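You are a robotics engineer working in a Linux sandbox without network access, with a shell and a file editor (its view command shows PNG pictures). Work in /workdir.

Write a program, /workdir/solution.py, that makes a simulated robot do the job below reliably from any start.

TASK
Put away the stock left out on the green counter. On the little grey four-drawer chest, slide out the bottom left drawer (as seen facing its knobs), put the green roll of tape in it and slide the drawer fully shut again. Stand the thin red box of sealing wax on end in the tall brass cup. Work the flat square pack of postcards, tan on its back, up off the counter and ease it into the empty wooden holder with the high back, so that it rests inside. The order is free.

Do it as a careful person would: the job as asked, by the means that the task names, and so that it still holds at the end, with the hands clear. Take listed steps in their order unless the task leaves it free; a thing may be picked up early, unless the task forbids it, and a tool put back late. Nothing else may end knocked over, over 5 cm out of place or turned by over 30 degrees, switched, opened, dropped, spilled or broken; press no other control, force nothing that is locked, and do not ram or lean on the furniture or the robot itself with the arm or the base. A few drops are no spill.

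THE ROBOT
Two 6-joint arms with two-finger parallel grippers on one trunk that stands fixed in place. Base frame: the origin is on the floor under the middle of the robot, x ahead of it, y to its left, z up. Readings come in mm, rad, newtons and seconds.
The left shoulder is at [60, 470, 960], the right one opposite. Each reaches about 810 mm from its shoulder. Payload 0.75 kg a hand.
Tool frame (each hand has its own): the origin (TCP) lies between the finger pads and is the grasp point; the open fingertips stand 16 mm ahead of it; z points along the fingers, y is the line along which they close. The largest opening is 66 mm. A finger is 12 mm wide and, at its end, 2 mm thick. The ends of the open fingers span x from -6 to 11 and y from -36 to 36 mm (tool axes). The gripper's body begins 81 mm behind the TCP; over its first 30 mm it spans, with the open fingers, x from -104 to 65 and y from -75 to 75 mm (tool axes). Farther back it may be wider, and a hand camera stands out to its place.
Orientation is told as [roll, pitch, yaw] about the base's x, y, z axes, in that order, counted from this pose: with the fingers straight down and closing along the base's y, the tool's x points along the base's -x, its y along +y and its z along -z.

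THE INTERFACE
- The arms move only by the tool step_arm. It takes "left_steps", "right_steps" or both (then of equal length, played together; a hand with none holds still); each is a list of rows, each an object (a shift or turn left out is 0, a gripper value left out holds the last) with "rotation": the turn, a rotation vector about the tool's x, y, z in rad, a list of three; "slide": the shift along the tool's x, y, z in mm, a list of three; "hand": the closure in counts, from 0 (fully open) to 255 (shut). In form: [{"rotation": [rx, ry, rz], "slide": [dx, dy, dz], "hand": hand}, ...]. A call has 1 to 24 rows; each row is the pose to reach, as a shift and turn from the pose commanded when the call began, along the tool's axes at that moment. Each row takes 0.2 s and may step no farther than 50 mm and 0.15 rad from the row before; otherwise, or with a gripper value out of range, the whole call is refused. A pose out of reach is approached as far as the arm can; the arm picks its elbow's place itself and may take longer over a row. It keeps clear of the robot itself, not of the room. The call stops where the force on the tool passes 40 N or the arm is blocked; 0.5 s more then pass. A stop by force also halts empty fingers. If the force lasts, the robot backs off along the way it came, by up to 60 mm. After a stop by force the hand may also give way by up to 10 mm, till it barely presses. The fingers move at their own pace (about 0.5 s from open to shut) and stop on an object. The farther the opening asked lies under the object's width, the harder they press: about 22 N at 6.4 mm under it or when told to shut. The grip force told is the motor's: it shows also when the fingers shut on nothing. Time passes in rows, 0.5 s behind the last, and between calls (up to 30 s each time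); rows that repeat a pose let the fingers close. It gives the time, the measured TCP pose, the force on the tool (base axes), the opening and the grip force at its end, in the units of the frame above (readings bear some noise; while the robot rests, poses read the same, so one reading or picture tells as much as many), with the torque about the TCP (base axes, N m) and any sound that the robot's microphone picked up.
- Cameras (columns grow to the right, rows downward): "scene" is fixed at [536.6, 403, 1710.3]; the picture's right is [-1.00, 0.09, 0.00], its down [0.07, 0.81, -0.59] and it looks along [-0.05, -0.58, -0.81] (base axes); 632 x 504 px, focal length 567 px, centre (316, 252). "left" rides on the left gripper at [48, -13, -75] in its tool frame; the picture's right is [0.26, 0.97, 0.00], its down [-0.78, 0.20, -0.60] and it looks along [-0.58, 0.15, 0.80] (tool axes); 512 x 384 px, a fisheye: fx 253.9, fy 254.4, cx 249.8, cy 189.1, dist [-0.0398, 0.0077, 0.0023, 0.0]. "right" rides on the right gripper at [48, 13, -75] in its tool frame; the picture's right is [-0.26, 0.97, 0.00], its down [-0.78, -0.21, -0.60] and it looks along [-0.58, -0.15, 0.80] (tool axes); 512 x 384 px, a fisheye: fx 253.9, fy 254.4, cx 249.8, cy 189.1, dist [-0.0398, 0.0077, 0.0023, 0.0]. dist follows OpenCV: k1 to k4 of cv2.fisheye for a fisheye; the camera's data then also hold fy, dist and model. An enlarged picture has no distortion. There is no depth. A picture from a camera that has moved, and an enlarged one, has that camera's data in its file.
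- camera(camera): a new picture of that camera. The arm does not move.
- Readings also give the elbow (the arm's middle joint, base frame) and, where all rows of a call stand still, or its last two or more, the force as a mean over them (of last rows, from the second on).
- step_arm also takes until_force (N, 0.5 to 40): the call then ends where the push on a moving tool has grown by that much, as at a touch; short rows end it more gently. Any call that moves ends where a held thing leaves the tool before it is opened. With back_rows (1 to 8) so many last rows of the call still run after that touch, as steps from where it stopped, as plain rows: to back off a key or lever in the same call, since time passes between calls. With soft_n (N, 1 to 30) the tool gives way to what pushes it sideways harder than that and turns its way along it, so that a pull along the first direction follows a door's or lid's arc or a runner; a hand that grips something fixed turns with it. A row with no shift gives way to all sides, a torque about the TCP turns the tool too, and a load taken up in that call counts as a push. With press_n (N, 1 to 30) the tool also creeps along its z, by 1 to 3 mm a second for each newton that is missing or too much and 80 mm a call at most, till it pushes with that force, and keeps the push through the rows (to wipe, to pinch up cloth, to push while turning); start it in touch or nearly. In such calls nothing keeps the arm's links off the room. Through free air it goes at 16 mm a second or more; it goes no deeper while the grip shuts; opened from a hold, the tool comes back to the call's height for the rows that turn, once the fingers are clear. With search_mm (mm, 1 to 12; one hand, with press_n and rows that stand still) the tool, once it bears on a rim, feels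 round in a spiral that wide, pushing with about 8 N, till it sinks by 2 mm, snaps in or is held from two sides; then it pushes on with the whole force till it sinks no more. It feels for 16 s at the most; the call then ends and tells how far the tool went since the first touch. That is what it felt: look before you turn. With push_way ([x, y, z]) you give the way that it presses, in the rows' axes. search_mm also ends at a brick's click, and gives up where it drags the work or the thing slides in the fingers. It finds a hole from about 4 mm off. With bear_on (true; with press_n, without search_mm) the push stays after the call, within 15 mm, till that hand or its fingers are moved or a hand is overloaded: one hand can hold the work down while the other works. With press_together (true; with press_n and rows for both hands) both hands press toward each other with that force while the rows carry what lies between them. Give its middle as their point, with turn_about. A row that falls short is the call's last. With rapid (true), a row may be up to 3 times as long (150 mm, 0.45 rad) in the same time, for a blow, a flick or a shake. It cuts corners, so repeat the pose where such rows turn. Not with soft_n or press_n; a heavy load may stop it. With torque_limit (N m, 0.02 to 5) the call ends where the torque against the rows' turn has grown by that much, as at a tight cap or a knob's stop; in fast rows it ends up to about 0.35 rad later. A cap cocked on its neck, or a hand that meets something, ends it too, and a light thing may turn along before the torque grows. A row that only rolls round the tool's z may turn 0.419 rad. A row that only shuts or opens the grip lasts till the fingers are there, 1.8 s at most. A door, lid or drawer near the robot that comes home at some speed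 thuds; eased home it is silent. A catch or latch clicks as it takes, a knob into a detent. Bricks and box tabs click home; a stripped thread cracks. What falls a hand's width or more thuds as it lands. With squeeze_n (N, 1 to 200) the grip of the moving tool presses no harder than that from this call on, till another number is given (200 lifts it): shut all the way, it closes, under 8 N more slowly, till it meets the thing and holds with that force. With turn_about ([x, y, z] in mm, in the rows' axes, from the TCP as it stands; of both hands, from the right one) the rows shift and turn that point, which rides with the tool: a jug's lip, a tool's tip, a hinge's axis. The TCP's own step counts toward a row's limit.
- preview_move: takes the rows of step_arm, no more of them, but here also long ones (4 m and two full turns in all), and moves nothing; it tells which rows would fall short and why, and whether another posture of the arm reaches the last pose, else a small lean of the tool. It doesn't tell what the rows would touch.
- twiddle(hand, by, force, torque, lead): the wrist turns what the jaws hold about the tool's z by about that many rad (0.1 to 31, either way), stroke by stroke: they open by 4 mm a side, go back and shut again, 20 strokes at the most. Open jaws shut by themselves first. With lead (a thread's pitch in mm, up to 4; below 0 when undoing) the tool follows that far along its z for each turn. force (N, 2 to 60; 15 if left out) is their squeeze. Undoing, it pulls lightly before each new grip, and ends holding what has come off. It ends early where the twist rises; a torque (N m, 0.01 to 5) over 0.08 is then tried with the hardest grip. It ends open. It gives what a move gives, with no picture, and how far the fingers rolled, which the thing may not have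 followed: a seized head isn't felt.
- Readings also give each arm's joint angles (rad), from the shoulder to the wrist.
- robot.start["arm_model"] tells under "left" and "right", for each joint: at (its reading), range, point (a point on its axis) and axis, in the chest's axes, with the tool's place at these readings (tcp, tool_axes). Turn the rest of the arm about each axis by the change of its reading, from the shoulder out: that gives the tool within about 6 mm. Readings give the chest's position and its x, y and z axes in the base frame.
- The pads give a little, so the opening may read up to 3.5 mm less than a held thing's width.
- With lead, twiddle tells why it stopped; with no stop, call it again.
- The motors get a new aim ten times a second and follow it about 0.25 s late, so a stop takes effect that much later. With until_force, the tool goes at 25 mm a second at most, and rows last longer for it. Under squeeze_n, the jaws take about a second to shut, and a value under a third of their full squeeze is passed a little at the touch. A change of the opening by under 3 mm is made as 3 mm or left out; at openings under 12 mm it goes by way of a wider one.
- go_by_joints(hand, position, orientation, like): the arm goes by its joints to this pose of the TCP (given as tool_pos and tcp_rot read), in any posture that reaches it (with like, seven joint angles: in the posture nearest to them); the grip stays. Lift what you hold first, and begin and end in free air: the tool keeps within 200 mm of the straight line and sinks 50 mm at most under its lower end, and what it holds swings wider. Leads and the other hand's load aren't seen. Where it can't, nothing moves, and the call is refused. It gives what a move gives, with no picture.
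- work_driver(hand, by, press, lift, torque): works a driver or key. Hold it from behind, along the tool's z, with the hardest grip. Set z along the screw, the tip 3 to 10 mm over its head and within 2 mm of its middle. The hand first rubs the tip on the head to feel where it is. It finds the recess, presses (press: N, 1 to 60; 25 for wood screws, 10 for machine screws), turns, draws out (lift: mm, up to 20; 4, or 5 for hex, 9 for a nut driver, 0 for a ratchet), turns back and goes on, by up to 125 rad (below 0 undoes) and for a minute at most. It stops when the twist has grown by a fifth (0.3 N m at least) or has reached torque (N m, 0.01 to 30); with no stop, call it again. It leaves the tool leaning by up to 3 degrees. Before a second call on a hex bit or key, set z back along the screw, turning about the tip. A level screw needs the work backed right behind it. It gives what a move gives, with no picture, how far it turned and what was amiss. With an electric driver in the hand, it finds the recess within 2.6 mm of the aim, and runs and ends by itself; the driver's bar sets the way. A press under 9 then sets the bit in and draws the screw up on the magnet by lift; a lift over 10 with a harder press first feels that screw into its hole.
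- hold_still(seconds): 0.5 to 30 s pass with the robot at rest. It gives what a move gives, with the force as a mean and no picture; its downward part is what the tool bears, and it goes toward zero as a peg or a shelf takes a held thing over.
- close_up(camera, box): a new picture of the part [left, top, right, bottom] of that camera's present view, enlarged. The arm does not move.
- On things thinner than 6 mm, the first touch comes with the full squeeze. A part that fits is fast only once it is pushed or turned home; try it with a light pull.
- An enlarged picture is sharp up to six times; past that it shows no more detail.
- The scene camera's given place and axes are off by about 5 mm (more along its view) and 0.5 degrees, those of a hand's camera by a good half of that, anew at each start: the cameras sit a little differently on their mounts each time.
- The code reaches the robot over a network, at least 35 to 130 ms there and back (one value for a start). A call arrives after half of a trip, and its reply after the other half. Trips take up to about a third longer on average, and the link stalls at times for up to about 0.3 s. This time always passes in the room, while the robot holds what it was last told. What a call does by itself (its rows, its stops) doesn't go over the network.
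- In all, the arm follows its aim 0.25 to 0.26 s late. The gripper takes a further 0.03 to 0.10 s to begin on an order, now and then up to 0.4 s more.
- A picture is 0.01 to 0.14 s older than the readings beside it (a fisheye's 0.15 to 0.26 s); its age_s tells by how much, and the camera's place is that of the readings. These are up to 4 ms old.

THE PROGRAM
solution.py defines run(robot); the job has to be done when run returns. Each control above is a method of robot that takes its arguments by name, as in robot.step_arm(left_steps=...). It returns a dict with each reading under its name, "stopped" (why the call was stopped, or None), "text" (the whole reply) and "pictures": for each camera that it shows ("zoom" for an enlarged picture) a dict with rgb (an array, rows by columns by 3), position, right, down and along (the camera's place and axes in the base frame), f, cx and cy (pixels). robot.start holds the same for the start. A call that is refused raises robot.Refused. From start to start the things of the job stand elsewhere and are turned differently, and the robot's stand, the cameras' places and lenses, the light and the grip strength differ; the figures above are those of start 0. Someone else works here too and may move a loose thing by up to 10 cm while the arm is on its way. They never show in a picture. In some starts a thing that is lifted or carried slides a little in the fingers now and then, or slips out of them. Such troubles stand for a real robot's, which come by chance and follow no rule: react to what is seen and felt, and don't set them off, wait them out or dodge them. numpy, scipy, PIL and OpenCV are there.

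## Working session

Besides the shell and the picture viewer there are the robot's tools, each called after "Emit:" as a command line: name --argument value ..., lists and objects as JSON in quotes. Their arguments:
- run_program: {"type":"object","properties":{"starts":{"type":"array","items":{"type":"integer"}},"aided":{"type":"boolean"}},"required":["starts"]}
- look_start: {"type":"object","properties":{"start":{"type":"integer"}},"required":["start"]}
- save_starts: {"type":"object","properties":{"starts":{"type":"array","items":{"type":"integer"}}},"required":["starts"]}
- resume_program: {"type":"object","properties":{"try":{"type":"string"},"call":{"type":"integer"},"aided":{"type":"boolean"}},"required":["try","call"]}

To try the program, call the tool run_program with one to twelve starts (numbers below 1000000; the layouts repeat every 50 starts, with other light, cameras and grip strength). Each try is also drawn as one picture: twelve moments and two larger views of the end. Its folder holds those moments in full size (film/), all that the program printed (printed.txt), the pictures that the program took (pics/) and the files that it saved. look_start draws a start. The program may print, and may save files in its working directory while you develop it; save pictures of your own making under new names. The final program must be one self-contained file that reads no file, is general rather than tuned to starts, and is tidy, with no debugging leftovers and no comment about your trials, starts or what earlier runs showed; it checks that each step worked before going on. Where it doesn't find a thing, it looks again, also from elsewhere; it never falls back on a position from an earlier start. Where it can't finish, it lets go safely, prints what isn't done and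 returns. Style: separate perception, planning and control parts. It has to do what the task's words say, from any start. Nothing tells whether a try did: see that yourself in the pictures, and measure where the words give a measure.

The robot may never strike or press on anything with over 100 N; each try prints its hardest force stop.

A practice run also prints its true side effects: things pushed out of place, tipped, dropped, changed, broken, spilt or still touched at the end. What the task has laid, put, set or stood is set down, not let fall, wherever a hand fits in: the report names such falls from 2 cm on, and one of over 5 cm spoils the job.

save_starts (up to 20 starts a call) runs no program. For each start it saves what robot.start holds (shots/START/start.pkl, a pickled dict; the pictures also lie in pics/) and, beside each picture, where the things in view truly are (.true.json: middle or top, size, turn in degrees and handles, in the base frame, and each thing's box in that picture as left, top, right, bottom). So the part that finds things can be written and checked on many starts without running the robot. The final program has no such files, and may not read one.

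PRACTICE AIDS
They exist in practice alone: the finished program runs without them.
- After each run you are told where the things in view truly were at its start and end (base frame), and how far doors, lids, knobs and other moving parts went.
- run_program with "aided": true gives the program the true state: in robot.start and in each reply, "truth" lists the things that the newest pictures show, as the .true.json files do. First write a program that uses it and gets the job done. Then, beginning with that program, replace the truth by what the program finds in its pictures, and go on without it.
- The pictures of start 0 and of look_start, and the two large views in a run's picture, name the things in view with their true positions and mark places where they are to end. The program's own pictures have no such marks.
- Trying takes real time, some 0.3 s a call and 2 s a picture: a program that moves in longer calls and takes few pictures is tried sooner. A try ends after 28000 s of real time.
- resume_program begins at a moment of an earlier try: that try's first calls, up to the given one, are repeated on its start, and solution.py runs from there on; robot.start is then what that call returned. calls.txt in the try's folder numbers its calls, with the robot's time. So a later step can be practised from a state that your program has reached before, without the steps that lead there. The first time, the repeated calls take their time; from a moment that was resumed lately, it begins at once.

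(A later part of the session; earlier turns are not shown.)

```bash
cd /workdir; ls dev dev/parts; wc -l dev/parts/*.py
```

```text
dev:
__pycache__
build.py
cache
cam.py
common.py
dv.py
ed.py
exp1.py
exp2.py
good_011.py
harness.py
main.py
mf.py
mont.py
parts
py
rk.py
show.py
sm.py
sol.py
tl.py
trk.py

dev/parts:
p1_geometry.py
p2_models.py
p3_perception.py
p4_search.py
p5_planning.py
p6_plans.py
p7_control.py
p8_job.py
   111 dev/parts/p1_geometry.py
   309 dev/parts/p2_models.py
   379 dev/parts/p3_perception.py
   290 dev/parts/p4_search.py
   150 dev/parts/p5_planning.py
   378 dev/parts/p6_plans.py
   132 dev/parts/p7_control.py
   342 dev/parts/p8_job.py
  2091 total
```

```bash
cd /workdir/dev; cat parts/p1*.py parts/p2*.py
```

```text
"""Puts the stock on the shop counter away: wax into the cup, tape into the drawer, cards into the holder.

Parts, in order: geometry, the models of robot and things, perception, planning, control, the job.
Lengths are in mm, angles in rad unless a name says degrees; poses are 4 x 4 matrices in the base frame.
"""
import collections
import contextlib
import functools
import itertools

import cv2
import numpy as np
from scipy.spatial.transform import Rotation


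class Setback(Exception):
    """A step did not work out; the job may look again and retry it."""


class NoRoom(Setback):
    """As things stand, no good way was found to do a step."""


class NotFound(Setback):
    """A thing was not found from any place."""


# ======================================================================================================
# Geometry
# ======================================================================================================

X, Y, Z = np.eye(3)
inverse = np.linalg.inv


def length(vectors):
    return np.linalg.norm(vectors, axis=-1)


def unit(vectors):
    return vectors / (length(vectors)[..., None] + 1e-12)


def pose(place=(0, 0, 0), rotation=np.eye(3)):
    """A pose, or a stack of them if either argument is a stack."""
    place, rotation = np.asarray(place, float), np.asarray(rotation, float)
    result = np.zeros(np.broadcast_shapes(place.shape[:-1], rotation.shape[:-2]) + (4, 4))
    result[..., :3, :3], result[..., :3, 3], result[..., 3, 3] = rotation, place, 1
    return result


def shift(x=0, y=0, z=0):
    return pose(np.stack(np.broadcast_arrays(x, y, z), -1))


def turn(axis, angle):
    """Rotation matrices about the coordinate axis numbered 0, 1 or 2."""
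    angle = np.asarray(angle, float)
    i, j = (axis + 1) % 3, (axis + 2) % 3
    result = np.zeros(angle.shape + (3, 3))
    result[..., axis, axis] = 1
    result[..., i, i] = result[..., j, j] = np.cos(angle)
    result[..., j, i], result[..., i, j] = np.sin(angle), -np.sin(angle)
    return result


def spin(axis, degrees):
    return pose(rotation=turn(axis, np.radians(degrees)))


def carry(frame, points):
    """Points given in a frame, or in each of a stack of frames, as seen from outside it."""
    return np.asarray(points, float) @ np.swapaxes(frame[..., :3, :3], -1, -2) + frame[..., None, :3, 3]


def from_twist(twist):
    return pose(twist[:3], Rotation.from_rotvec(twist[3:]).as_matrix())


def to_twist(frame):
    return np.r_[frame[:3, 3], Rotation.from_matrix(frame[:3, :3]).as_rotvec()]


def adjoint(frame):
    """Maps a twist in the frame's axes to the same twist about the outer origin."""
    rotation = frame[:3, :3]
    return np.block([[rotation, np.cross(frame[:3, 3], rotation.T).T], [np.zeros((3, 3)), rotation]])


def apart(first, second):
    """Distance and angle between two poses."""
    twist = to_twist(inverse(first) @ second)
    return length(twist[:3]), length(twist[3:])


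def between(first, last, step=6.0):
    """Evenly spaced poses along the straight way from the first (left out) to the last."""
    twist = to_twist(inverse(first) @ last)
    count = int(max(length(twist[:3]), 200 * length(twist[3:])) / step) + 1
    return np.array([first @ from_twist(twist * k / count) for k in range(1, count + 1)])


def azimuth(vector):
    return np.degrees(np.arctan2(vector[..., 1], vector[..., 0]))


def grid(*axes):
    """All combinations of the axes' values, one array for each axis."""
    return [values.ravel() for values in np.meshgrid(*axes, indexing="ij")]


# ======================================================================================================
# Models: the robot
# ======================================================================================================

FINGERS_DOWN = np.diag([-1.0, 1, -1])
WRIST_TO_TOOL = np.array([[0.0, 0, 1], [0, 1, 0], [-1, 0, 0]])
UPPER_ARM, FOREARM, HAND_LENGTH = np.array([60.0, 0, 300]), 300.0, 199.8
JOINT_LOW = np.array([-2.95, -1.7, 0.42, -2.95, 0.2, -2.95])
JOINT_HIGH = np.array([2.95, 1.15, 3.0, 2.95, 2.12, 2.95])
FULL_GAP = 66.0
FINGERTIP = 16.0

# Sections through a finger: z, least and greatest x, least and greatest distance from the pad's plane.
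FINGER = np.array([[16, -1.5, 9, 0, 2.5], [-17, -12.5, 15.5, 2, 15], [-32, -18, 18, 4, 21.5],
                   [-37, -20, 21.5, 5, 31], [-50, -25, 24, 6, 31], [-81, -30, 20, 8, 33]])


def aim(heading, pitch, roll=0):
    """Tool turned to a heading, pitched below the horizon and rolled from camera-below, all in degrees."""
    return spin(2, heading) @ spin(1, np.asarray(pitch) - 90) @ pose(rotation=FINGERS_DOWN) @ spin(2, roll)


def finger_balls():
    balls = []
    for z in (14.5, 11, 7, 2, -4, -11, -19, -29, -41, -55, -70):
        x0, x1, y0, y1 = (np.interp(-z, -FINGER[:, 0], column) for column in FINGER.T[1:])
        radius = (y1 - y0) / 2
        balls += [(x, y0 + radius, z, radius) for x in np.linspace(x0 + 0.7 * radius, x1 - 0.7 * radius, 3)]
    return np.array(balls)


FINGER_BALLS = finger_balls()


class Arm:
    """Kinematics and bulk of one arm. The methods take stacks of joint angles or poses, too."""

    def __init__(self, side):
        self.sign = 1 if side == "right" else -1
        self.shoulder = np.array([60.0, -470 * self.sign, 960])
        right, along = unit(np.array([-0.256 * self.sign, 0.967, 0])), np.array([-0.576, -0.153 * self.sign, 0.803])
        down = unit(np.cross(along, right))
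        self.camera = pose((48, 13 * self.sign, -75), np.c_[right, down, np.cross(right, down)])
        self.body = np.array([(0, y, -97, 26) for y in (-55, -28, 0, 28, 55)]
                             + [(-45, 0, -115, 20), (-82, 0, -107, 33), (48, 13 * self.sign, -90, 20),
                                (0, 0, -135, 32), (0, 0, -170, 35), (0, 0, -200, 42)], float)

    def from_reading(self, angles):
        return np.array(angles)[[0, 1, 3, 4, 5, 6]] * [self.sign, 1, 1, self.sign, 1, self.sign]

    def chain(self, q):
        """Elbow, wrist, tool pose and the six joint axes."""
        waist = turn(2, q[..., 0])
        upper = waist @ turn(1, q[..., 1])
        fore = upper @ turn(1, q[..., 2] - np.pi / 2) @ turn(0, q[..., 3])
        hand = fore @ turn(1, q[..., 4])
        elbow = self.shoulder + upper @ UPPER_ARM
        wrist = elbow + fore[..., 0] * FOREARM
        tool = pose(wrist + hand[..., 0] * HAND_LENGTH, hand @ turn(0, q[..., 5]) @ WRIST_TO_TOOL)
        return elbow, wrist, tool, (waist[..., 2], waist[..., 1], waist[..., 1], fore[..., 0], fore[..., 1], hand[..., 0])

    def tool(self, q):
        return self.chain(q)[2]

    def jacobian(self, q):
        """The tool's twist about the base's origin for each joint."""
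        elbow, wrist, _, axes = self.chain(q)
        pivots = [self.shoulder, self.shoulder, elbow, wrist, wrist, wrist]
        return np.c_[np.cross(pivots, axes), axes].T

    def solve(self, tool):
        """Joint angles for a tool pose, elbow up and wrist bent down; out of reach they break the limits."""
        wrist = tool[..., :3, 3] - tool[..., :3, 2] * HAND_LENGTH - self.shoulder
        upper, crook = length(UPPER_ARM), np.arctan2(UPPER_ARM[0], UPPER_ARM[2])
        bend = np.arccos(np.clip((length(wrist) ** 2 - upper ** 2 - FOREARM ** 2) / (2 * upper * FOREARM), -1, 1))
        waist = np.arctan2(wrist[..., 1], wrist[..., 0])
        lean = (np.arctan2(length(wrist[..., :2]), wrist[..., 2]) - crook
                - np.arctan2(FOREARM * np.sin(bend), upper + FOREARM * np.cos(bend)))
        fore = turn(2, waist) @ turn(1, lean + bend + crook - np.pi / 2)
        rest = np.swapaxes(fore, -1, -2) @ tool[..., :3, :3] @ WRIST_TO_TOOL.T
        return np.stack([waist, lean, bend + crook, np.arctan2(rest[..., 1, 0], -rest[..., 2, 0]),
                         np.arccos(np.clip(rest[..., 0, 0], -1, 1)), np.arctan2(rest[..., 0, 1], rest[..., 0, 2])], -1)

    @staticmethod
    def leeway(q):
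        """How far the joints are from their nearest limit."""
        return np.minimum(q - JOINT_LOW, JOINT_HIGH - q).min(-1)

    def hand_balls(self, gap):
        finger = FINGER_BALLS + [0, gap / 2, 0, 0]
        return np.r_[finger, finger * [1, -1, 1, 1], self.body]

    def link_balls(self, q):
        """Centres and radii of balls that cover the upper arm and the forearm."""
        elbow, wrist = (point[..., None, :] for point in self.chain(q)[:2])
        upper, fore = np.linspace(0, 0.85, 6)[:, None], np.linspace(0, 0.85, 7)[:, None]
        centres = np.concatenate([self.shoulder + (elbow - self.shoulder) * upper, elbow + (wrist - elbow) * fore], -2)
        return centres, np.array([42.0] * 6 + [50] + [38] * 6)

    def dead_band(self, q):
        """How far the joints rest from their command after moving up and after moving down."""
        elbow, wrist, tool, _ = self.chain(q)
        weights = 0.9 * elbow + 0.7 * wrist + 0.8 * (wrist + 80 * tool[:3, 2]) - 2.4 * self.shoulder
        load = (weights[0] * np.cos(q[0]) + weights[1] * np.sin(q[0])) / 100
        sag = np.array([0, 5.3 + 2.2 * load, 7, 0, 1, 0])
        friction = np.array([3.2, 12.6 + 0.86 * abs(load), 9.5, 4, 4.5, 4])
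        return np.array([sag - friction, sag + friction]) / 1000


ARMS = {side: Arm(side) for side in ("left", "right")}
OTHER = {"left": "right", "right": "left"}


# ======================================================================================================
# Models: the things
# ======================================================================================================

class Shape:
    """A thing in its own frame: solids (boxes, upright tubes) and the edges that show in a picture."""

    def __init__(self):
        self.boxes, self.tubes = np.zeros((0, 2, 3)), []
        self.lines, self.rings, self.walls, self.knobs = [], [], [], []
        self.paint = np.zeros((0, 3))

    def solid(self, low, high):
        self.boxes = np.r_[self.boxes, [[low, high]]]
        return self

    def line(self, *corners):
        self.lines += [(np.array(a, float), np.array(b, float)) for a, b in zip(corners, corners[1:])]
        return self

    def frame(self, x0, x1, y0, y1, z):
        return self.line((x0, y0, z), (x1, y0, z), (x1, y1, z), (x0, y1, z), (x0, y0, z))

    def edges(self, low, high):
        for z in (low[2], high[2]):
            self.frame(low[0], high[0], low[1], high[1], z)
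        for x, y in itertools.product((low[0], high[0]), (low[1], high[1])):
            self.line((x, y, low[2]), (x, y, high[2]))
        return self

    def block(self, low, high):
        return self.edges(low, high).solid(low, high)

    def knob(self, centre):
        self.knobs.append(centre)
        return self.solid(centre - [2.5, 3, 3], centre + [KNOB_OUT, 3, 3])

    def round_solid(self, middle, inner, outer, bottom, top):
        self.tubes.append((np.array(middle, float), inner, outer, bottom, top))
        return self

    def tube(self, inner, outer, bottom, top):
        self.rings += [(outer, bottom), (outer, top)]
        self.walls.append((outer, bottom, top))
        return self.round_solid((0, 0), inner, outer, bottom, top)

    def painted(self, xs, ys, zs):
        """Marks points that show the thing's own colour from any side."""
        self.paint = np.stack(grid(xs, ys, zs), -1).astype(float)
        return self

    def outline(self, eye, step):
        """Points on the edges as seen from the eye, hidden ones included, and the edges' directions."""
        points, ways = [], []
        lines = list(self.lines)
        for radius, bottom, top in self.walls:
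            if length(eye[:2]) > radius:
                for angle in np.arctan2(eye[1], eye[0]) + np.array([1, -1]) * np.arccos(radius / length(eye[:2])):
                    foot = radius * turn(2, angle)[:, 0]
                    lines.append((foot + bottom * Z, foot + top * Z))
        for a, b in lines:
            count = max(1, int(length(b - a) / step))
            points.append(a + (b - a) * ((np.arange(count) + 0.5) / count)[:, None])
            ways.append(np.tile(unit(b - a), (count, 1)))
        circles = [(z * Z, radius, X, Y) for radius, z in self.rings]
        for centre in self.knobs:
            sight = unit((eye - centre) / KNOB_SQUASH)
            across = unit(np.cross(sight, Z))
            circles.append((centre, KNOB_RADIUS, across * KNOB_SQUASH, np.cross(sight, across) * KNOB_SQUASH))
        for centre, radius, u, v in circles:
            angles = np.linspace(0, 2 * np.pi, max(10, int(6.3 * radius / step)), endpoint=False)[:, None]
            points.append(centre + radius * (u * np.cos(angles) + v * np.sin(angles)))
            ways.append(v * np.cos(angles) - u * np.sin(angles))
        return np.concatenate(points), np.concatenate(ways)

    def skin(self):
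        return self.outline(np.zeros(3), 7)[0]

    def hides(self, points, eye):
        """Which points the solids cover from the eye."""
        sight = eye - points
        sight = np.where(np.abs(sight) < 1e-6, 1e-6, sight)
        a, b = (self.boxes[:, :1] + 0.4 - points) / sight, (self.boxes[:, 1:] - 0.4 - points) / sight
        hidden = (np.maximum(np.minimum(a, b).max(-1), 0) < np.minimum(np.maximum(a, b).min(-1), 1)).any(0)
        square = (sight[:, :2] ** 2).sum(1)
        for middle, inner, outer, bottom, top in self.tubes:
            flat, radii = points[:, :2] - middle, np.array([[inner + 0.6], [outer - 0.6]])
            mixed = (flat * sight[:, :2]).sum(1)
            root = mixed ** 2 - square * ((flat ** 2).sum(1) - radii ** 2)
            along = (np.multiply.outer([1, -1], np.sqrt(np.maximum(root, 0))) - mixed) / square
            z = points[:, 2] + along * sight[:, 2]
            hidden |= ((root > 0) & (along > 0) & (along < 1) & (z > bottom + 0.3) & (z < top - 0.3)).any((0, 1))
        return hidden

    def distance(self, points):
        """Signed distance from the solids."""
        excesses = [np.abs(points - (low + high) / 2) - (high - low) / 2 for low, high in self.boxes]
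        excesses += [np.stack([np.abs(length(points[..., :2] - middle) - (inner + outer) / 2) - (outer - inner) / 2,
                               np.abs(points[..., 2] - (bottom + top) / 2) - (top - bottom) / 2], -1)
                     for middle, inner, outer, bottom, top in self.tubes]
        excesses += [length(points - centre)[..., None] - KNOB_RADIUS for centre in self.knobs]
        return np.min([length(np.maximum(e, 0)) + np.minimum(e.max(-1), 0) for e in excesses], axis=0)


COUNTER_TOP = 860.0
COUNTER_DEPTH, COUNTER_WIDTH = 550.0, 1300.0
WAX_HALF = np.array([7.0, 54, 23])
PACK_HALF = np.array([52.5, 50, 3.5])
TAPE_INNER, TAPE_OUTER, TAPE_HALF = 14.6, 21.6, 7.5
CUP_INNER, CUP_OUTER, CUP_FLOOR, CUP_HEIGHT = 40.5, 43.0, 4.0, 100.0
HOLDER_HALF, HOLDER_WALL = np.array([62.5, 52.5]), 4.5
HOLDER_FLOOR, HOLDER_RIM, HOLDER_BACK = 5.0, 30.0, 82.5
CHEST_FRONT = -36.0
KNOB_OUT, KNOB_RADIUS, KNOB_SQUASH = 10.0, 5.8, np.array([0.7, 1, 1])
KNOB = np.array([-KNOB_OUT, 0, 34.5])
DRAWER_SIZE, DRAWER_WALL, DRAWER_FLOOR, DRAWER_RIM, DRAWER_TRAVEL = (66.0, 68.6), 2.0, 8.0, 64.0, 50.0
DRAWER_SHUT = shift(CHEST_FRONT, 38, 0)


def counter_shape():
    """From the top's front right corner: the counter, the wall, the till, the lamp and what else stands there."""
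    shape = Shape().frame(0, COUNTER_DEPTH, 0, COUNTER_WIDTH, 0)
    shape.line((100, 940, 2), (440, 940, 2), (440, 940, 82), (100, 940, 82), (100, 940, 2))
    shape.solid((0, 0, -800), (COUNTER_DEPTH, COUNTER_WIDTH, 0)).solid((560, -300, -100), (700, 1500, 900))
    shape.solid((88, 940, 0), (440, 1280, 115)).solid((330, 960, 100), (435, 1260, 215))
    shape.solid((55, 1060, 20), (88, 1170, 70))
    shape.round_solid((373, 120), 0, 85, 0, 35).solid((350, 110, 30), (458, 130, 330))
    shape.solid((220, 110, 330), (458, 130, 456)).round_solid((188, 120), 0, 38, 395, 456)
    shape.round_solid((168, 120), 0, 60, 345, 395).round_solid((160, 120), 0, 80, 300, 345)
    shape.solid((398, 350, 0), (512, 408, 270))
    return shape.round_solid((487, 480), 0, 42, 0, 70).round_solid((440, 840), 0, 25, 0, 57)


def chest_shape():
    """From the middle of the footprint, knobs toward -x; the bottom left drawer is a thing of its own."""
    front, back = CHEST_FRONT, -CHEST_FRONT
    shape = Shape().edges((front, -78, 0), (back, 78, 135)).painted((-25, 25), (-60, 0, 60), (30, 110))
    shape.solid((front, -78, 0), (back, 2, 135)).solid((front, -78, 65.5), (back, 78, 135))
    shape.solid((front, 74, 0), (back, 78, 135)).solid((back - 4, -78, 0), (back, 78, 135))
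    for y, z in ((-38, 0), (-38, 65.5), (38, 65.5)):
        shape.knob(KNOB + [front, y, z])
    return shape


def drawer_shape():
    """From the foot of the middle of the drawer's face."""
    (x, y), wall, low, high = DRAWER_SIZE, DRAWER_WALL, DRAWER_FLOOR - 3, DRAWER_RIM
    shape = Shape().edges((0, -y / 2, low), (x, y / 2, high)).knob(KNOB)
    shape.solid((0, -y / 2, low), (wall, y / 2, high)).solid((x - wall, -y / 2, low), (x, y / 2, high))
    shape.solid((0, -y / 2, low), (x, wall - y / 2, high)).solid((0, y / 2 - wall, low), (x, y / 2, high))
    return shape.solid((0, -y / 2, low), (x, y / 2, DRAWER_FLOOR))


def holder_shape():
    """From the middle of the footprint, the high back toward +y."""
    (x, y), wall = HOLDER_HALF, HOLDER_WALL
    shape = Shape().frame(-x, x, -y, y, 0).frame(-x, x, y - wall, y, HOLDER_BACK)
    shape.line((-x, y - wall, HOLDER_RIM), (-x, -y, HOLDER_RIM), (x, -y, HOLDER_RIM), (x, y - wall, HOLDER_RIM))
    for side in (-x, x):
        shape.line((side, -y, 0), (side, -y, HOLDER_RIM)).line((side, y, 0), (side, y, HOLDER_BACK))
        shape.line((side, y - wall, HOLDER_RIM), (side, y - wall, HOLDER_BACK))
    shape.solid((-x, -y, 0), (wall - x, y, HOLDER_RIM)).solid((x - wall, -y, 0), (x, y, HOLDER_RIM))
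    shape.solid((-x, -y, 0), (x, wall - y, HOLDER_RIM)).solid((-x, y - wall, 0), (x, y, HOLDER_BACK))
    return shape.solid((-x, -y, 0), (x, y, HOLDER_FLOOR)).painted((-50, -17, 17, 50), (-40, 0, 40), (18,))


def cup_shape():
    shape = Shape().tube(CUP_INNER, CUP_OUTER, 0, CUP_HEIGHT).solid((-30, -30, 0), (30, 30, CUP_FLOOR))
    return shape.painted((-22, 22), (-22, 22), (15, 50, 85))


def tape_shape():
    shape = Shape().tube(TAPE_INNER, TAPE_OUTER, -TAPE_HALF, TAPE_HALF)
    shape.rings += [(TAPE_INNER, -TAPE_HALF), (TAPE_INNER, TAPE_HALF)]
    return shape.painted((-12.8, 12.8), (-12.8, 12.8), (-4, 4))


def finger_shape(gap):
    """The straight edges of both fingers that their own camera sees against the room."""
    shape = Shape()
    corners = np.array([(-23.37, 6.2, -48), (-1.02, 0.14, 14.97), (8.64, 0.61, 16.1), (15.35, 14.58, -17)])
    for sign in (1, -1):
        shape.line(*(corners + [0, gap / 2, 0]) * [1, sign, 1])
    return shape


ROBOT_STAND = Shape().solid((-220, -600, 733), (180, 600, 833)).solid((-150, -40, 800), (-70, 40, 1600))
SHAPES = {
    "counter": counter_shape(), "chest": chest_shape(), "drawer": drawer_shape(), "holder": holder_shape(),
    "cup": cup_shape(), "tape": tape_shape(),
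    "wax": Shape().block(-WAX_HALF, WAX_HALF).painted((0,), (-45, -22, 0, 22, 45), (-14, 0, 14)),
    "pack": Shape().block(-PACK_HALF, PACK_HALF).painted((-42, -14, 14, 42), (-40, 0, 40), (0,)),
}
```

```bash
cd /workdir/dev; cat parts/p3*.py
```

```text
# ======================================================================================================
# Perception: what is believed about the arms, the cameras and the things
# ======================================================================================================

PLAY = np.array([3, 2, 3, 7, 6.5, 8]) / 1000
JOINT_DOUBT = np.array([20, 12, 15, 45, 35, 45]) / 1000
FLEX_DOUBT = np.array([1.5] * 3 + [0.005] * 3)
ON_COUNTER = np.array([10, 10, 0.2, 0.002, 0.002, 0.15])
LET_GO = np.array([4, 4, 1.5, 0.05, 0.05, 0.08])


class Belief:
    """A Kalman filter over joint offsets, backlash, camera mounts and the poses of the things.

    Each frame hangs on a parent (None is the base) by an anchor pose, which a twist in the state corrects.
    The tools hang on their arms. Joint readings are only the motors' angles, so they need correcting too.
    """

    def __init__(self, start):
        self.blocks, self.mean, self.cov = {}, np.zeros(0), np.zeros((0, 0))
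        self.ties, self.motors, self.slack, self.gap = {}, {}, {}, {}
        self.missing = set()
        scene = start["pictures"]["scene"]
        axes = Rotation.from_matrix(np.c_[scene["right"], scene["down"], scene["along"]]).as_matrix()
        self._add("scene camera", [5, 5, 9, 0.008, 0.008, 0.008])
        self.ties["scene camera"] = None, pose(scene["position"], axes)
        for side, arm in ARMS.items():
            self._add(side, FLEX_DOUBT)
            self._add(side + " joints", JOINT_DOUBT)
            self._add(side + " play", [0.35])
            self._add(side + " camera", [2, 2, 3.5, 0.005, 0.005, 0.005])
            self.ties[side + " camera"] = side, arm.camera
            self.motors[side], self.slack[side] = arm.from_reading(start[side + "_joint angles"]), np.zeros(6)
            self.gap[side] = start[side + "_opening"]
        for name in SHAPES:
            self._add(name, np.zeros(6))

    def _add(self, name, doubt):
        self.blocks[name] = slice(len(self.mean), len(self.mean) + len(doubt))
        self.mean = np.r_[self.mean, np.zeros(len(doubt))]
        self.cov = np.diag(np.r_[np.diag(self.cov), np.square(doubt)])

    def __getitem__(self, name):
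        return self.frame(name)[0]

    def things(self):
        return [name for name in SHAPES if name in self.ties]

    def knows(self, name):
        return name in self.ties and name not in self.missing

    def places(self):
        return {name: self[name] for name in self.things() if name not in self.missing}

    def parent(self, name):
        return self.ties[name][0] if name in self.ties else None

    def held(self, side):
        return next((name for name in self.things() if self.parent(name) == side), None)

    def within_parent(self, name):
        return self.ties[name][1] @ from_twist(self.state(name))

    def state(self, name):
        return self.mean[self.blocks[name]]

    def save(self):
        return self.mean.copy(), self.cov.copy(), dict(self.ties), set(self.missing)

    def restore(self, saved):
        self.mean, self.cov, self.ties, self.missing = (part.copy() for part in saved)

    def play(self, side):
        return PLAY * np.clip(1.3 + self.state(side + " play"), 0.3, 2.5)

    def links(self, side):
        """The true joint angles."""
        return self.motors[side] + self.state(side + " joints") - self.play(side) * self.slack[side]

    def frame(self, name):
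        """A frame's pose and how its twist about the base's origin changes with the state."""
        motion = np.zeros((6, len(self.mean)))
        if name in ARMS:
            where, jacobian = ARMS[name].tool(self.links(name)), ARMS[name].jacobian(self.links(name))
            motion[:, self.blocks[name + " joints"]] = jacobian
            motion[:, self.blocks[name + " play"]] = -jacobian @ (PLAY * self.slack[name])[:, None]
        else:
            parent, where = self.ties[name]
            if parent:
                above, motion = self.frame(parent)
                where = above @ where
        where = where @ from_twist(self.state(name))
        motion[:, self.blocks[name]] += adjoint(where)
        return where, motion

    def put(self, name, where, doubt=ON_COUNTER, parent=None):
        """Starts afresh on a thing; its pose and the doubt about it are in the parent's axes."""
        block = self.blocks[name]
        self.ties[name] = parent, where
        self.missing.discard(name)
        self.mean[block] = self.cov[block] = self.cov[:, block] = 0
        self.loosen(name, doubt)

    def loosen(self, name, doubt):
        into_own = adjoint(pose(rotation=self.ties[name][1][:3, :3].T))
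        self.cov[self.blocks[name], self.blocks[name]] += into_own @ np.diag(np.square(doubt)) @ into_own.T

    def moved(self, side, motors):
        """Takes in new motor angles: gears change flank, and what was learnt about the flex fades."""
        change = motors - self.motors[side]
        self.slack[side] = np.clip(self.slack[side] + change / self.play(side), -1, 1)
        self.motors[side] = motors
        block, kept = self.blocks[side], np.exp(-length(change) / 1.5)
        self.mean[block] *= kept
        self.cov[block] *= kept
        self.cov[:, block] *= kept
        self.cov[block, block] += np.diag((1 - kept ** 2) * FLEX_DOUBT ** 2)

    def balls(self, side):
        """Centres and radii of the balls that cover an arm and its hand."""
        hand = ARMS[side].hand_balls(self.gap[side])
        centres, radii = ARMS[side].link_balls(self.links(side))
        return np.r_[centres, carry(self[side], hand[:, :3])], np.r_[radii, hand[:, 3]]


# ======================================================================================================
# Perception: pictures
# ======================================================================================================

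class View:
    """One picture with its lens, the parts of it that the robot covers, and its edges."""

    TURNS = 12

    def __init__(self, camera, picture, belief):
        self.camera, self.rgb = camera, np.asarray(picture["rgb"])
        self.focal = np.array([picture["f"], picture.get("fy", picture["f"])])
        self.centre = np.array([picture["cx"], picture["cy"]])
        self.fisheye = picture["dist"] if picture.get("model") == "fisheye" else None
        self.size = np.array(self.rgb.shape[1::-1])
        red, green, blue = np.log(self.rgb.astype(np.float32) + 15).transpose(2, 0, 1)
        self.tones = np.dstack([(red + green + blue) / 3, 2 * (red - green), blue - (red + green) / 2])
        self.pose = belief[camera + " camera"]
        self.blind = self._blind_parts(belief)
        self._edge_distances, self._nearness = None, {}

    def project(self, points):
        local = (points - self.pose[:3, 3]) @ self.pose[:3, :3]
        if self.fisheye is None:
            return self.centre + self.focal * local[..., :2] / np.maximum(local[..., 2:], 1)
        angle = np.arctan2(length(local[..., :2]), local[..., 2])[..., None]
        bent = angle * (1 + sum(k * angle ** (2 * n + 2) for n, k in enumerate(self.fisheye)))
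        return self.centre + self.focal * bent * unit(local[..., :2])

    def slopes(self, points):
        """How each point's pixel moves with the point, as points x 2 x 3."""
        return np.stack([self.project(points + 0.1 * axis) - self.project(points) for axis in (X, Y, Z)], -1) / 0.1

    def normals(self, points, ways):
        along = unit(self.project(points + 0.5 * ways) - self.project(points))
        return along[..., ::-1] * [-1, 1]

    def lookup(self, image, pixels):
        column, row = np.moveaxis(np.clip(np.rint(pixels), 0, self.size - 1).astype(int), -1, 0)
        return image[row, column]

    def shows(self, points):
        return ~self.lookup(self.blind, self.project(points))

    def pixel_size(self, point):
        return length(point - self.pose[:3, 3]) / self.focal[0]

    def silhouette(self, shape, where):
        """A mask of the pixels that a thing covers."""
        mask = np.zeros(self.rgb.shape[:2], np.uint8)
        points = carry(where, shape.skin)
        points = points[(points - self.pose[:3, 3]) @ self.pose[:3, 2] > 0]
        if len(points) > 2:
            cv2.fillConvexPoly(mask, cv2.convexHull(np.clip(self.project(points), -5000, 5000).astype(np.int32)), 1)
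        return mask > 0

    def _blind_parts(self, belief):
        blind = np.zeros(self.rgb.shape[:2], np.uint8)
        for side in ARMS:
            if side == self.camera:
                self._draw_fingers(blind, belief[side], belief.gap[side])
                continue
            for centre, radius in zip(*belief.balls(side)):
                if (centre - self.pose[:3, 3]) @ self.pose[:3, 2] > radius:
                    middle = np.clip(self.project(centre), -5000, 5000).astype(int)
                    cv2.circle(blind, tuple(middle.tolist()), int((radius + 2) / self.pixel_size(centre)), 1, -1)
        if self.fisheye is not None:
            rows, columns = np.indices(blind.shape)
            blind[np.hypot(columns - self.centre[0], rows - self.centre[1]) > 268] = 1
        blind[[0, -1]] = blind[:, [0, -1]] = 1
        return cv2.dilate(blind, np.ones((7, 7), np.uint8)) > 0

    def _draw_fingers(self, blind, tool, gap):
        corners = np.array([(x, y + gap / 2, z) for z, *xy in FINGER for x in xy[:2] for y in xy[2:]])
        mix = np.linspace(0, 1, 6)[:, None, None, None]
        for sign, first in itertools.product((1, -1), range(0, len(corners) - 4, 4)):
            piece = corners[first:first + 8] * [1, sign, 1]
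            cloud = (piece[:, None] * mix + piece * (1 - mix)).reshape(-1, 3)
            cv2.fillConvexPoly(blind, cv2.convexHull(np.rint(self.project(carry(tool, cloud))).astype(np.int32)), 1)

    def edges_across(self, points, normals, reach):
        """Offsets and strengths of the edges met along each point's normal, within the reach in pixels."""
        steps = np.arange(-reach - 3, reach + 3.01, 0.5)
        pixels, profile = self.project(points), 0
        for aside in (-1.5, 0, 1.5):
            path = (pixels + aside * normals[:, ::-1] * [1, -1])[:, None] + steps[:, None] * normals[:, None]
            profile = profile + cv2.remap(self.tones, path.astype(np.float32), None, cv2.INTER_LINEAR,
                                          borderMode=cv2.BORDER_REPLICATE) / 3
        taps = np.arange(-4, 5) / 2
        kernel = taps * np.exp(-taps ** 2)
        change = length(cv2.filter2D(profile, -1, (kernel / (kernel @ taps))[None].astype(np.float32)))
        before, here, after = change[:, 5:-7], change[:, 6:-6], change[:, 7:-5]
        peak = (here > before) & (here >= after)
        offsets = steps[6:-6] + peak * 0.25 * (before - after) / np.minimum(before - 2 * here + after, -1e-9)
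        return offsets, peak * here ** 2 / (here ** 2 + 0.04 ** 2)

    def edge_match(self, pixels, normals, spread):
        """For each pixel, how much nearer than usual an edge with that normal lies."""
        spread = int(np.clip(round(spread), 2, 12))
        if spread not in self._nearness:
            near = np.exp(-0.5 * (self._distances() / spread) ** 2)
            near -= np.array([cv2.blur(layer, (12 * spread + 1,) * 2) for layer in near])
            self._nearness[spread] = near * ~self.blind
        layer = np.rint(np.arctan2(normals[:, 1], normals[:, 0]) / np.pi * self.TURNS).astype(int) % self.TURNS
        column, row = np.moveaxis(np.clip(np.rint(pixels), 0, self.size - 1).astype(int), -1, 0)
        return self._nearness[spread][layer, row, column]

    def _distances(self):
        if self._edge_distances is None:
            smooth = cv2.GaussianBlur(self.tones, (0, 0), 0.9)
            dx, dy = cv2.Sobel(smooth, cv2.CV_32F, 1, 0) / 8, cv2.Sobel(smooth, cv2.CV_32F, 0, 1) / 8
            xx, xy, yy = (dx * dx).sum(2), (dx * dy).sum(2), (dy * dy).sum(2)
            angle = np.arctan2(2 * xy, xx - yy) / 2
            strength = np.sqrt((xx + yy + np.hypot(xx - yy, 2 * xy)) / 2)
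            rows, columns = np.indices(angle.shape, np.float32)
            edge = strength > 0.03
            for sign in (1, -1):
                edge &= strength >= cv2.remap(strength, columns + sign * np.cos(angle), rows + sign * np.sin(angle),
                                              cv2.INTER_LINEAR)
            layers = [edge & (np.cos(2 * (angle - k * np.pi / self.TURNS)) > np.cos(0.5)) for k in range(self.TURNS)]
            self._edge_distances = np.array([cv2.distanceTransform((~layer).astype(np.uint8), cv2.DIST_L2, 3)
                                             for layer in layers])
        return self._edge_distances


# ======================================================================================================
# Perception: fitting the models to a picture
# ======================================================================================================

MODEL_DOUBT = np.array([0.4] * 3 + [0.003] * 3)
FEWEST_POINTS = 8


def own_outline(view, shape, where, spacing=5):
    """A thing's edge points and directions that it doesn't hide itself."""
    eye = carry(inverse(where), [view.pose[:3, 3]])[0]
    step = 12 if shape is SHAPES["counter"] else max(2.0, spacing * view.pixel_size(where[:3, 3]))
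    points, ways = shape.outline(eye, step)
    facing = ~shape.hides(points, eye)
    return carry(where, points[facing]), ways[facing] @ where[:3, :3].T


def uncovered(view, points, places, but):
    """Which points no other thing hides."""
    free = np.ones(len(points), bool)
    for name, where in places.items():
        if name != but:
            local = carry(inverse(where), np.r_[points, [view.pose[:3, 3]]])
            free &= ~SHAPES[name].hides(local[:-1], local[-1])
    return free


class Sighting:
    """The edges of one thing, or of a camera's own fingers, as the belief expects them in a picture."""

    def __init__(self, belief, view, name, places):
        self.name, self.support = name, 0.0
        self.roughness = (MODEL_DOUBT * (3 if name == "counter" else 1)) ** 2
        where, motion = belief.frame(name)
        points, ways = own_outline(view, finger_shape(belief.gap[name]) if name in ARMS else SHAPES[name], where)
        seen = uncovered(view, points, places, name) & (name in ARMS or view.shows(points))
        self.share = seen.sum() / max(len(seen), 1)
        self.points, self.normals = points[seen], view.normals(points[seen], ways[seen])
        if len(self.points) >= FEWEST_POINTS:
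            middle = self.points.mean(0)
            slopes = view.slopes(self.points)
            self.flow = np.concatenate([slopes, np.cross((self.points - middle)[:, None], slopes)], -1)
            self.link = adjoint(pose(-middle)) @ (motion - belief.frame(view.camera + " camera")[1])

    def rate(self, matches):
        """Sets the support from each point's match; edges must be borne out in both directions of the picture."""
        spread = self.normals.T @ self.normals + 2 * np.eye(2)
        borne = (self.normals.T * matches) @ self.normals + 2 * matches.mean() * np.eye(2)
        self.support = np.sqrt(matches.mean() * max(np.linalg.eigvals(np.linalg.solve(spread, borne)).real.min(), 0))


def sightings(belief, view, names):
    view.pose = belief[view.camera + " camera"]
    places = belief.places()
    found = [Sighting(belief, view, name, places) for name in names]
    return [sighting for sighting in found if len(sighting.points) >= FEWEST_POINTS]


def fit(belief, view, names, guess=0, reaches=(7, 4, 2)):
    """Updates the belief so that the named things' edges meet the picture's; gives their sightings."""
    prior, size = belief.mean.copy(), len(belief.mean)
    belief.mean += guess
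    for reach in reaches:
        parts = sightings(belief, view, names)
        edges = [view.edges_across(part.points, part.normals, reach + 2) for part in parts]
        rows = [np.einsum("pi,pij->pj", part.normals, part.flow) for part in parts]
        twists = np.zeros((len(parts), 6))
        for width in np.geomspace(reach / 2, max(reach / 4, 0.7), 4):
            information, pull, terms = np.zeros((size, size)), np.zeros(size), []
            for part, (offsets, strengths), row, twist in zip(parts, edges, rows, twists):
                match = strengths * np.exp(-0.5 * ((offsets - (row @ twist)[:, None]) / width) ** 2)
                best = np.arange(len(row)), match.argmax(1)
                part.rate(match[best])
                weight = match[best] / (match[best] + 0.15) / 1.5 ** 2
                stiffness = row.T @ (row * weight[:, None])
                softened = inverse(np.eye(6) + stiffness * part.roughness)
                terms.append((softened @ stiffness, softened @ row.T @ (weight * offsets[best])))
                information += part.link.T @ terms[-1][0] @ part.link
                pull += part.link.T @ terms[-1][1]
            system = np.eye(size) + belief.cov @ information
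            step = np.linalg.solve(system, belief.cov @ pull + prior - belief.mean)
            twists = [part.link @ step + part.roughness * (force - stiffness @ part.link @ step)
                      for part, (stiffness, force) in zip(parts, terms)]
        belief.mean += step
    cov = np.linalg.solve(system, belief.cov)
    belief.cov = (cov + cov.T) / 2
    view.pose = belief[view.camera + " camera"]
    return {part.name: part for part in parts}


def rough_guesses(belief, view, names, count=3):
    """Changes of state that bring the edges near the picture's, sought where the belief is least sure."""
    parts = sightings(belief, view, names)
    if not parts:
        return [0]
    flow = np.concatenate([part.flow[::2] @ part.link for part in parts])
    pixels = np.concatenate([view.project(part.points[::2]) for part in parts])
    normals = np.concatenate([part.normals[::2] for part in parts])
    variances, axes = np.linalg.eigh(belief.cov)
    root = axes * np.sqrt(np.maximum(variances, 0))
    _, spreads, ways = np.linalg.svd(flow.reshape(-1, len(root)) @ root / np.sqrt(len(flow)), full_matrices=False)
    if spreads[0] < 1.5:
        return [0]
    counts = np.minimum(np.rint(3 * spreads[:3] / 4.5), 10)
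    sigmas = np.stack(grid(*(np.arange(-n, n + 1) * 3 / max(n, 1) for n in counts)), -1)
    changes = root @ ways[:3].T
    scores = view.edge_match(pixels + np.einsum("pij,gj->gpi", flow @ changes, sigmas), normals, 4).mean(1)
    scores -= 0.004 * (sigmas ** 2).sum(1)
    guesses = []
    while len(guesses) < count and scores.max() > -1:
        best = sigmas[scores.argmax()]
        guesses.append(changes @ best)
        scores[length((sigmas - best) * spreads[:3]) < 9] = -1
    return guesses


def best_fit(belief, view, names):
    """Fits from several rough guesses and keeps the fit that most edges bear out."""
    before, outcomes = belief.save(), []
    for guess in rough_guesses(belief, view, names):
        belief.restore(before)
        parts = fit(belief, view, names, guess)
        outcomes.append((sum(part.support * len(part.points) for part in parts.values()), parts, belief.save()))
    _, parts, after = max(outcomes, key=lambda outcome: outcome[0])
    belief.restore(after)
    view.pose = belief[view.camera + " camera"]
    return parts
```

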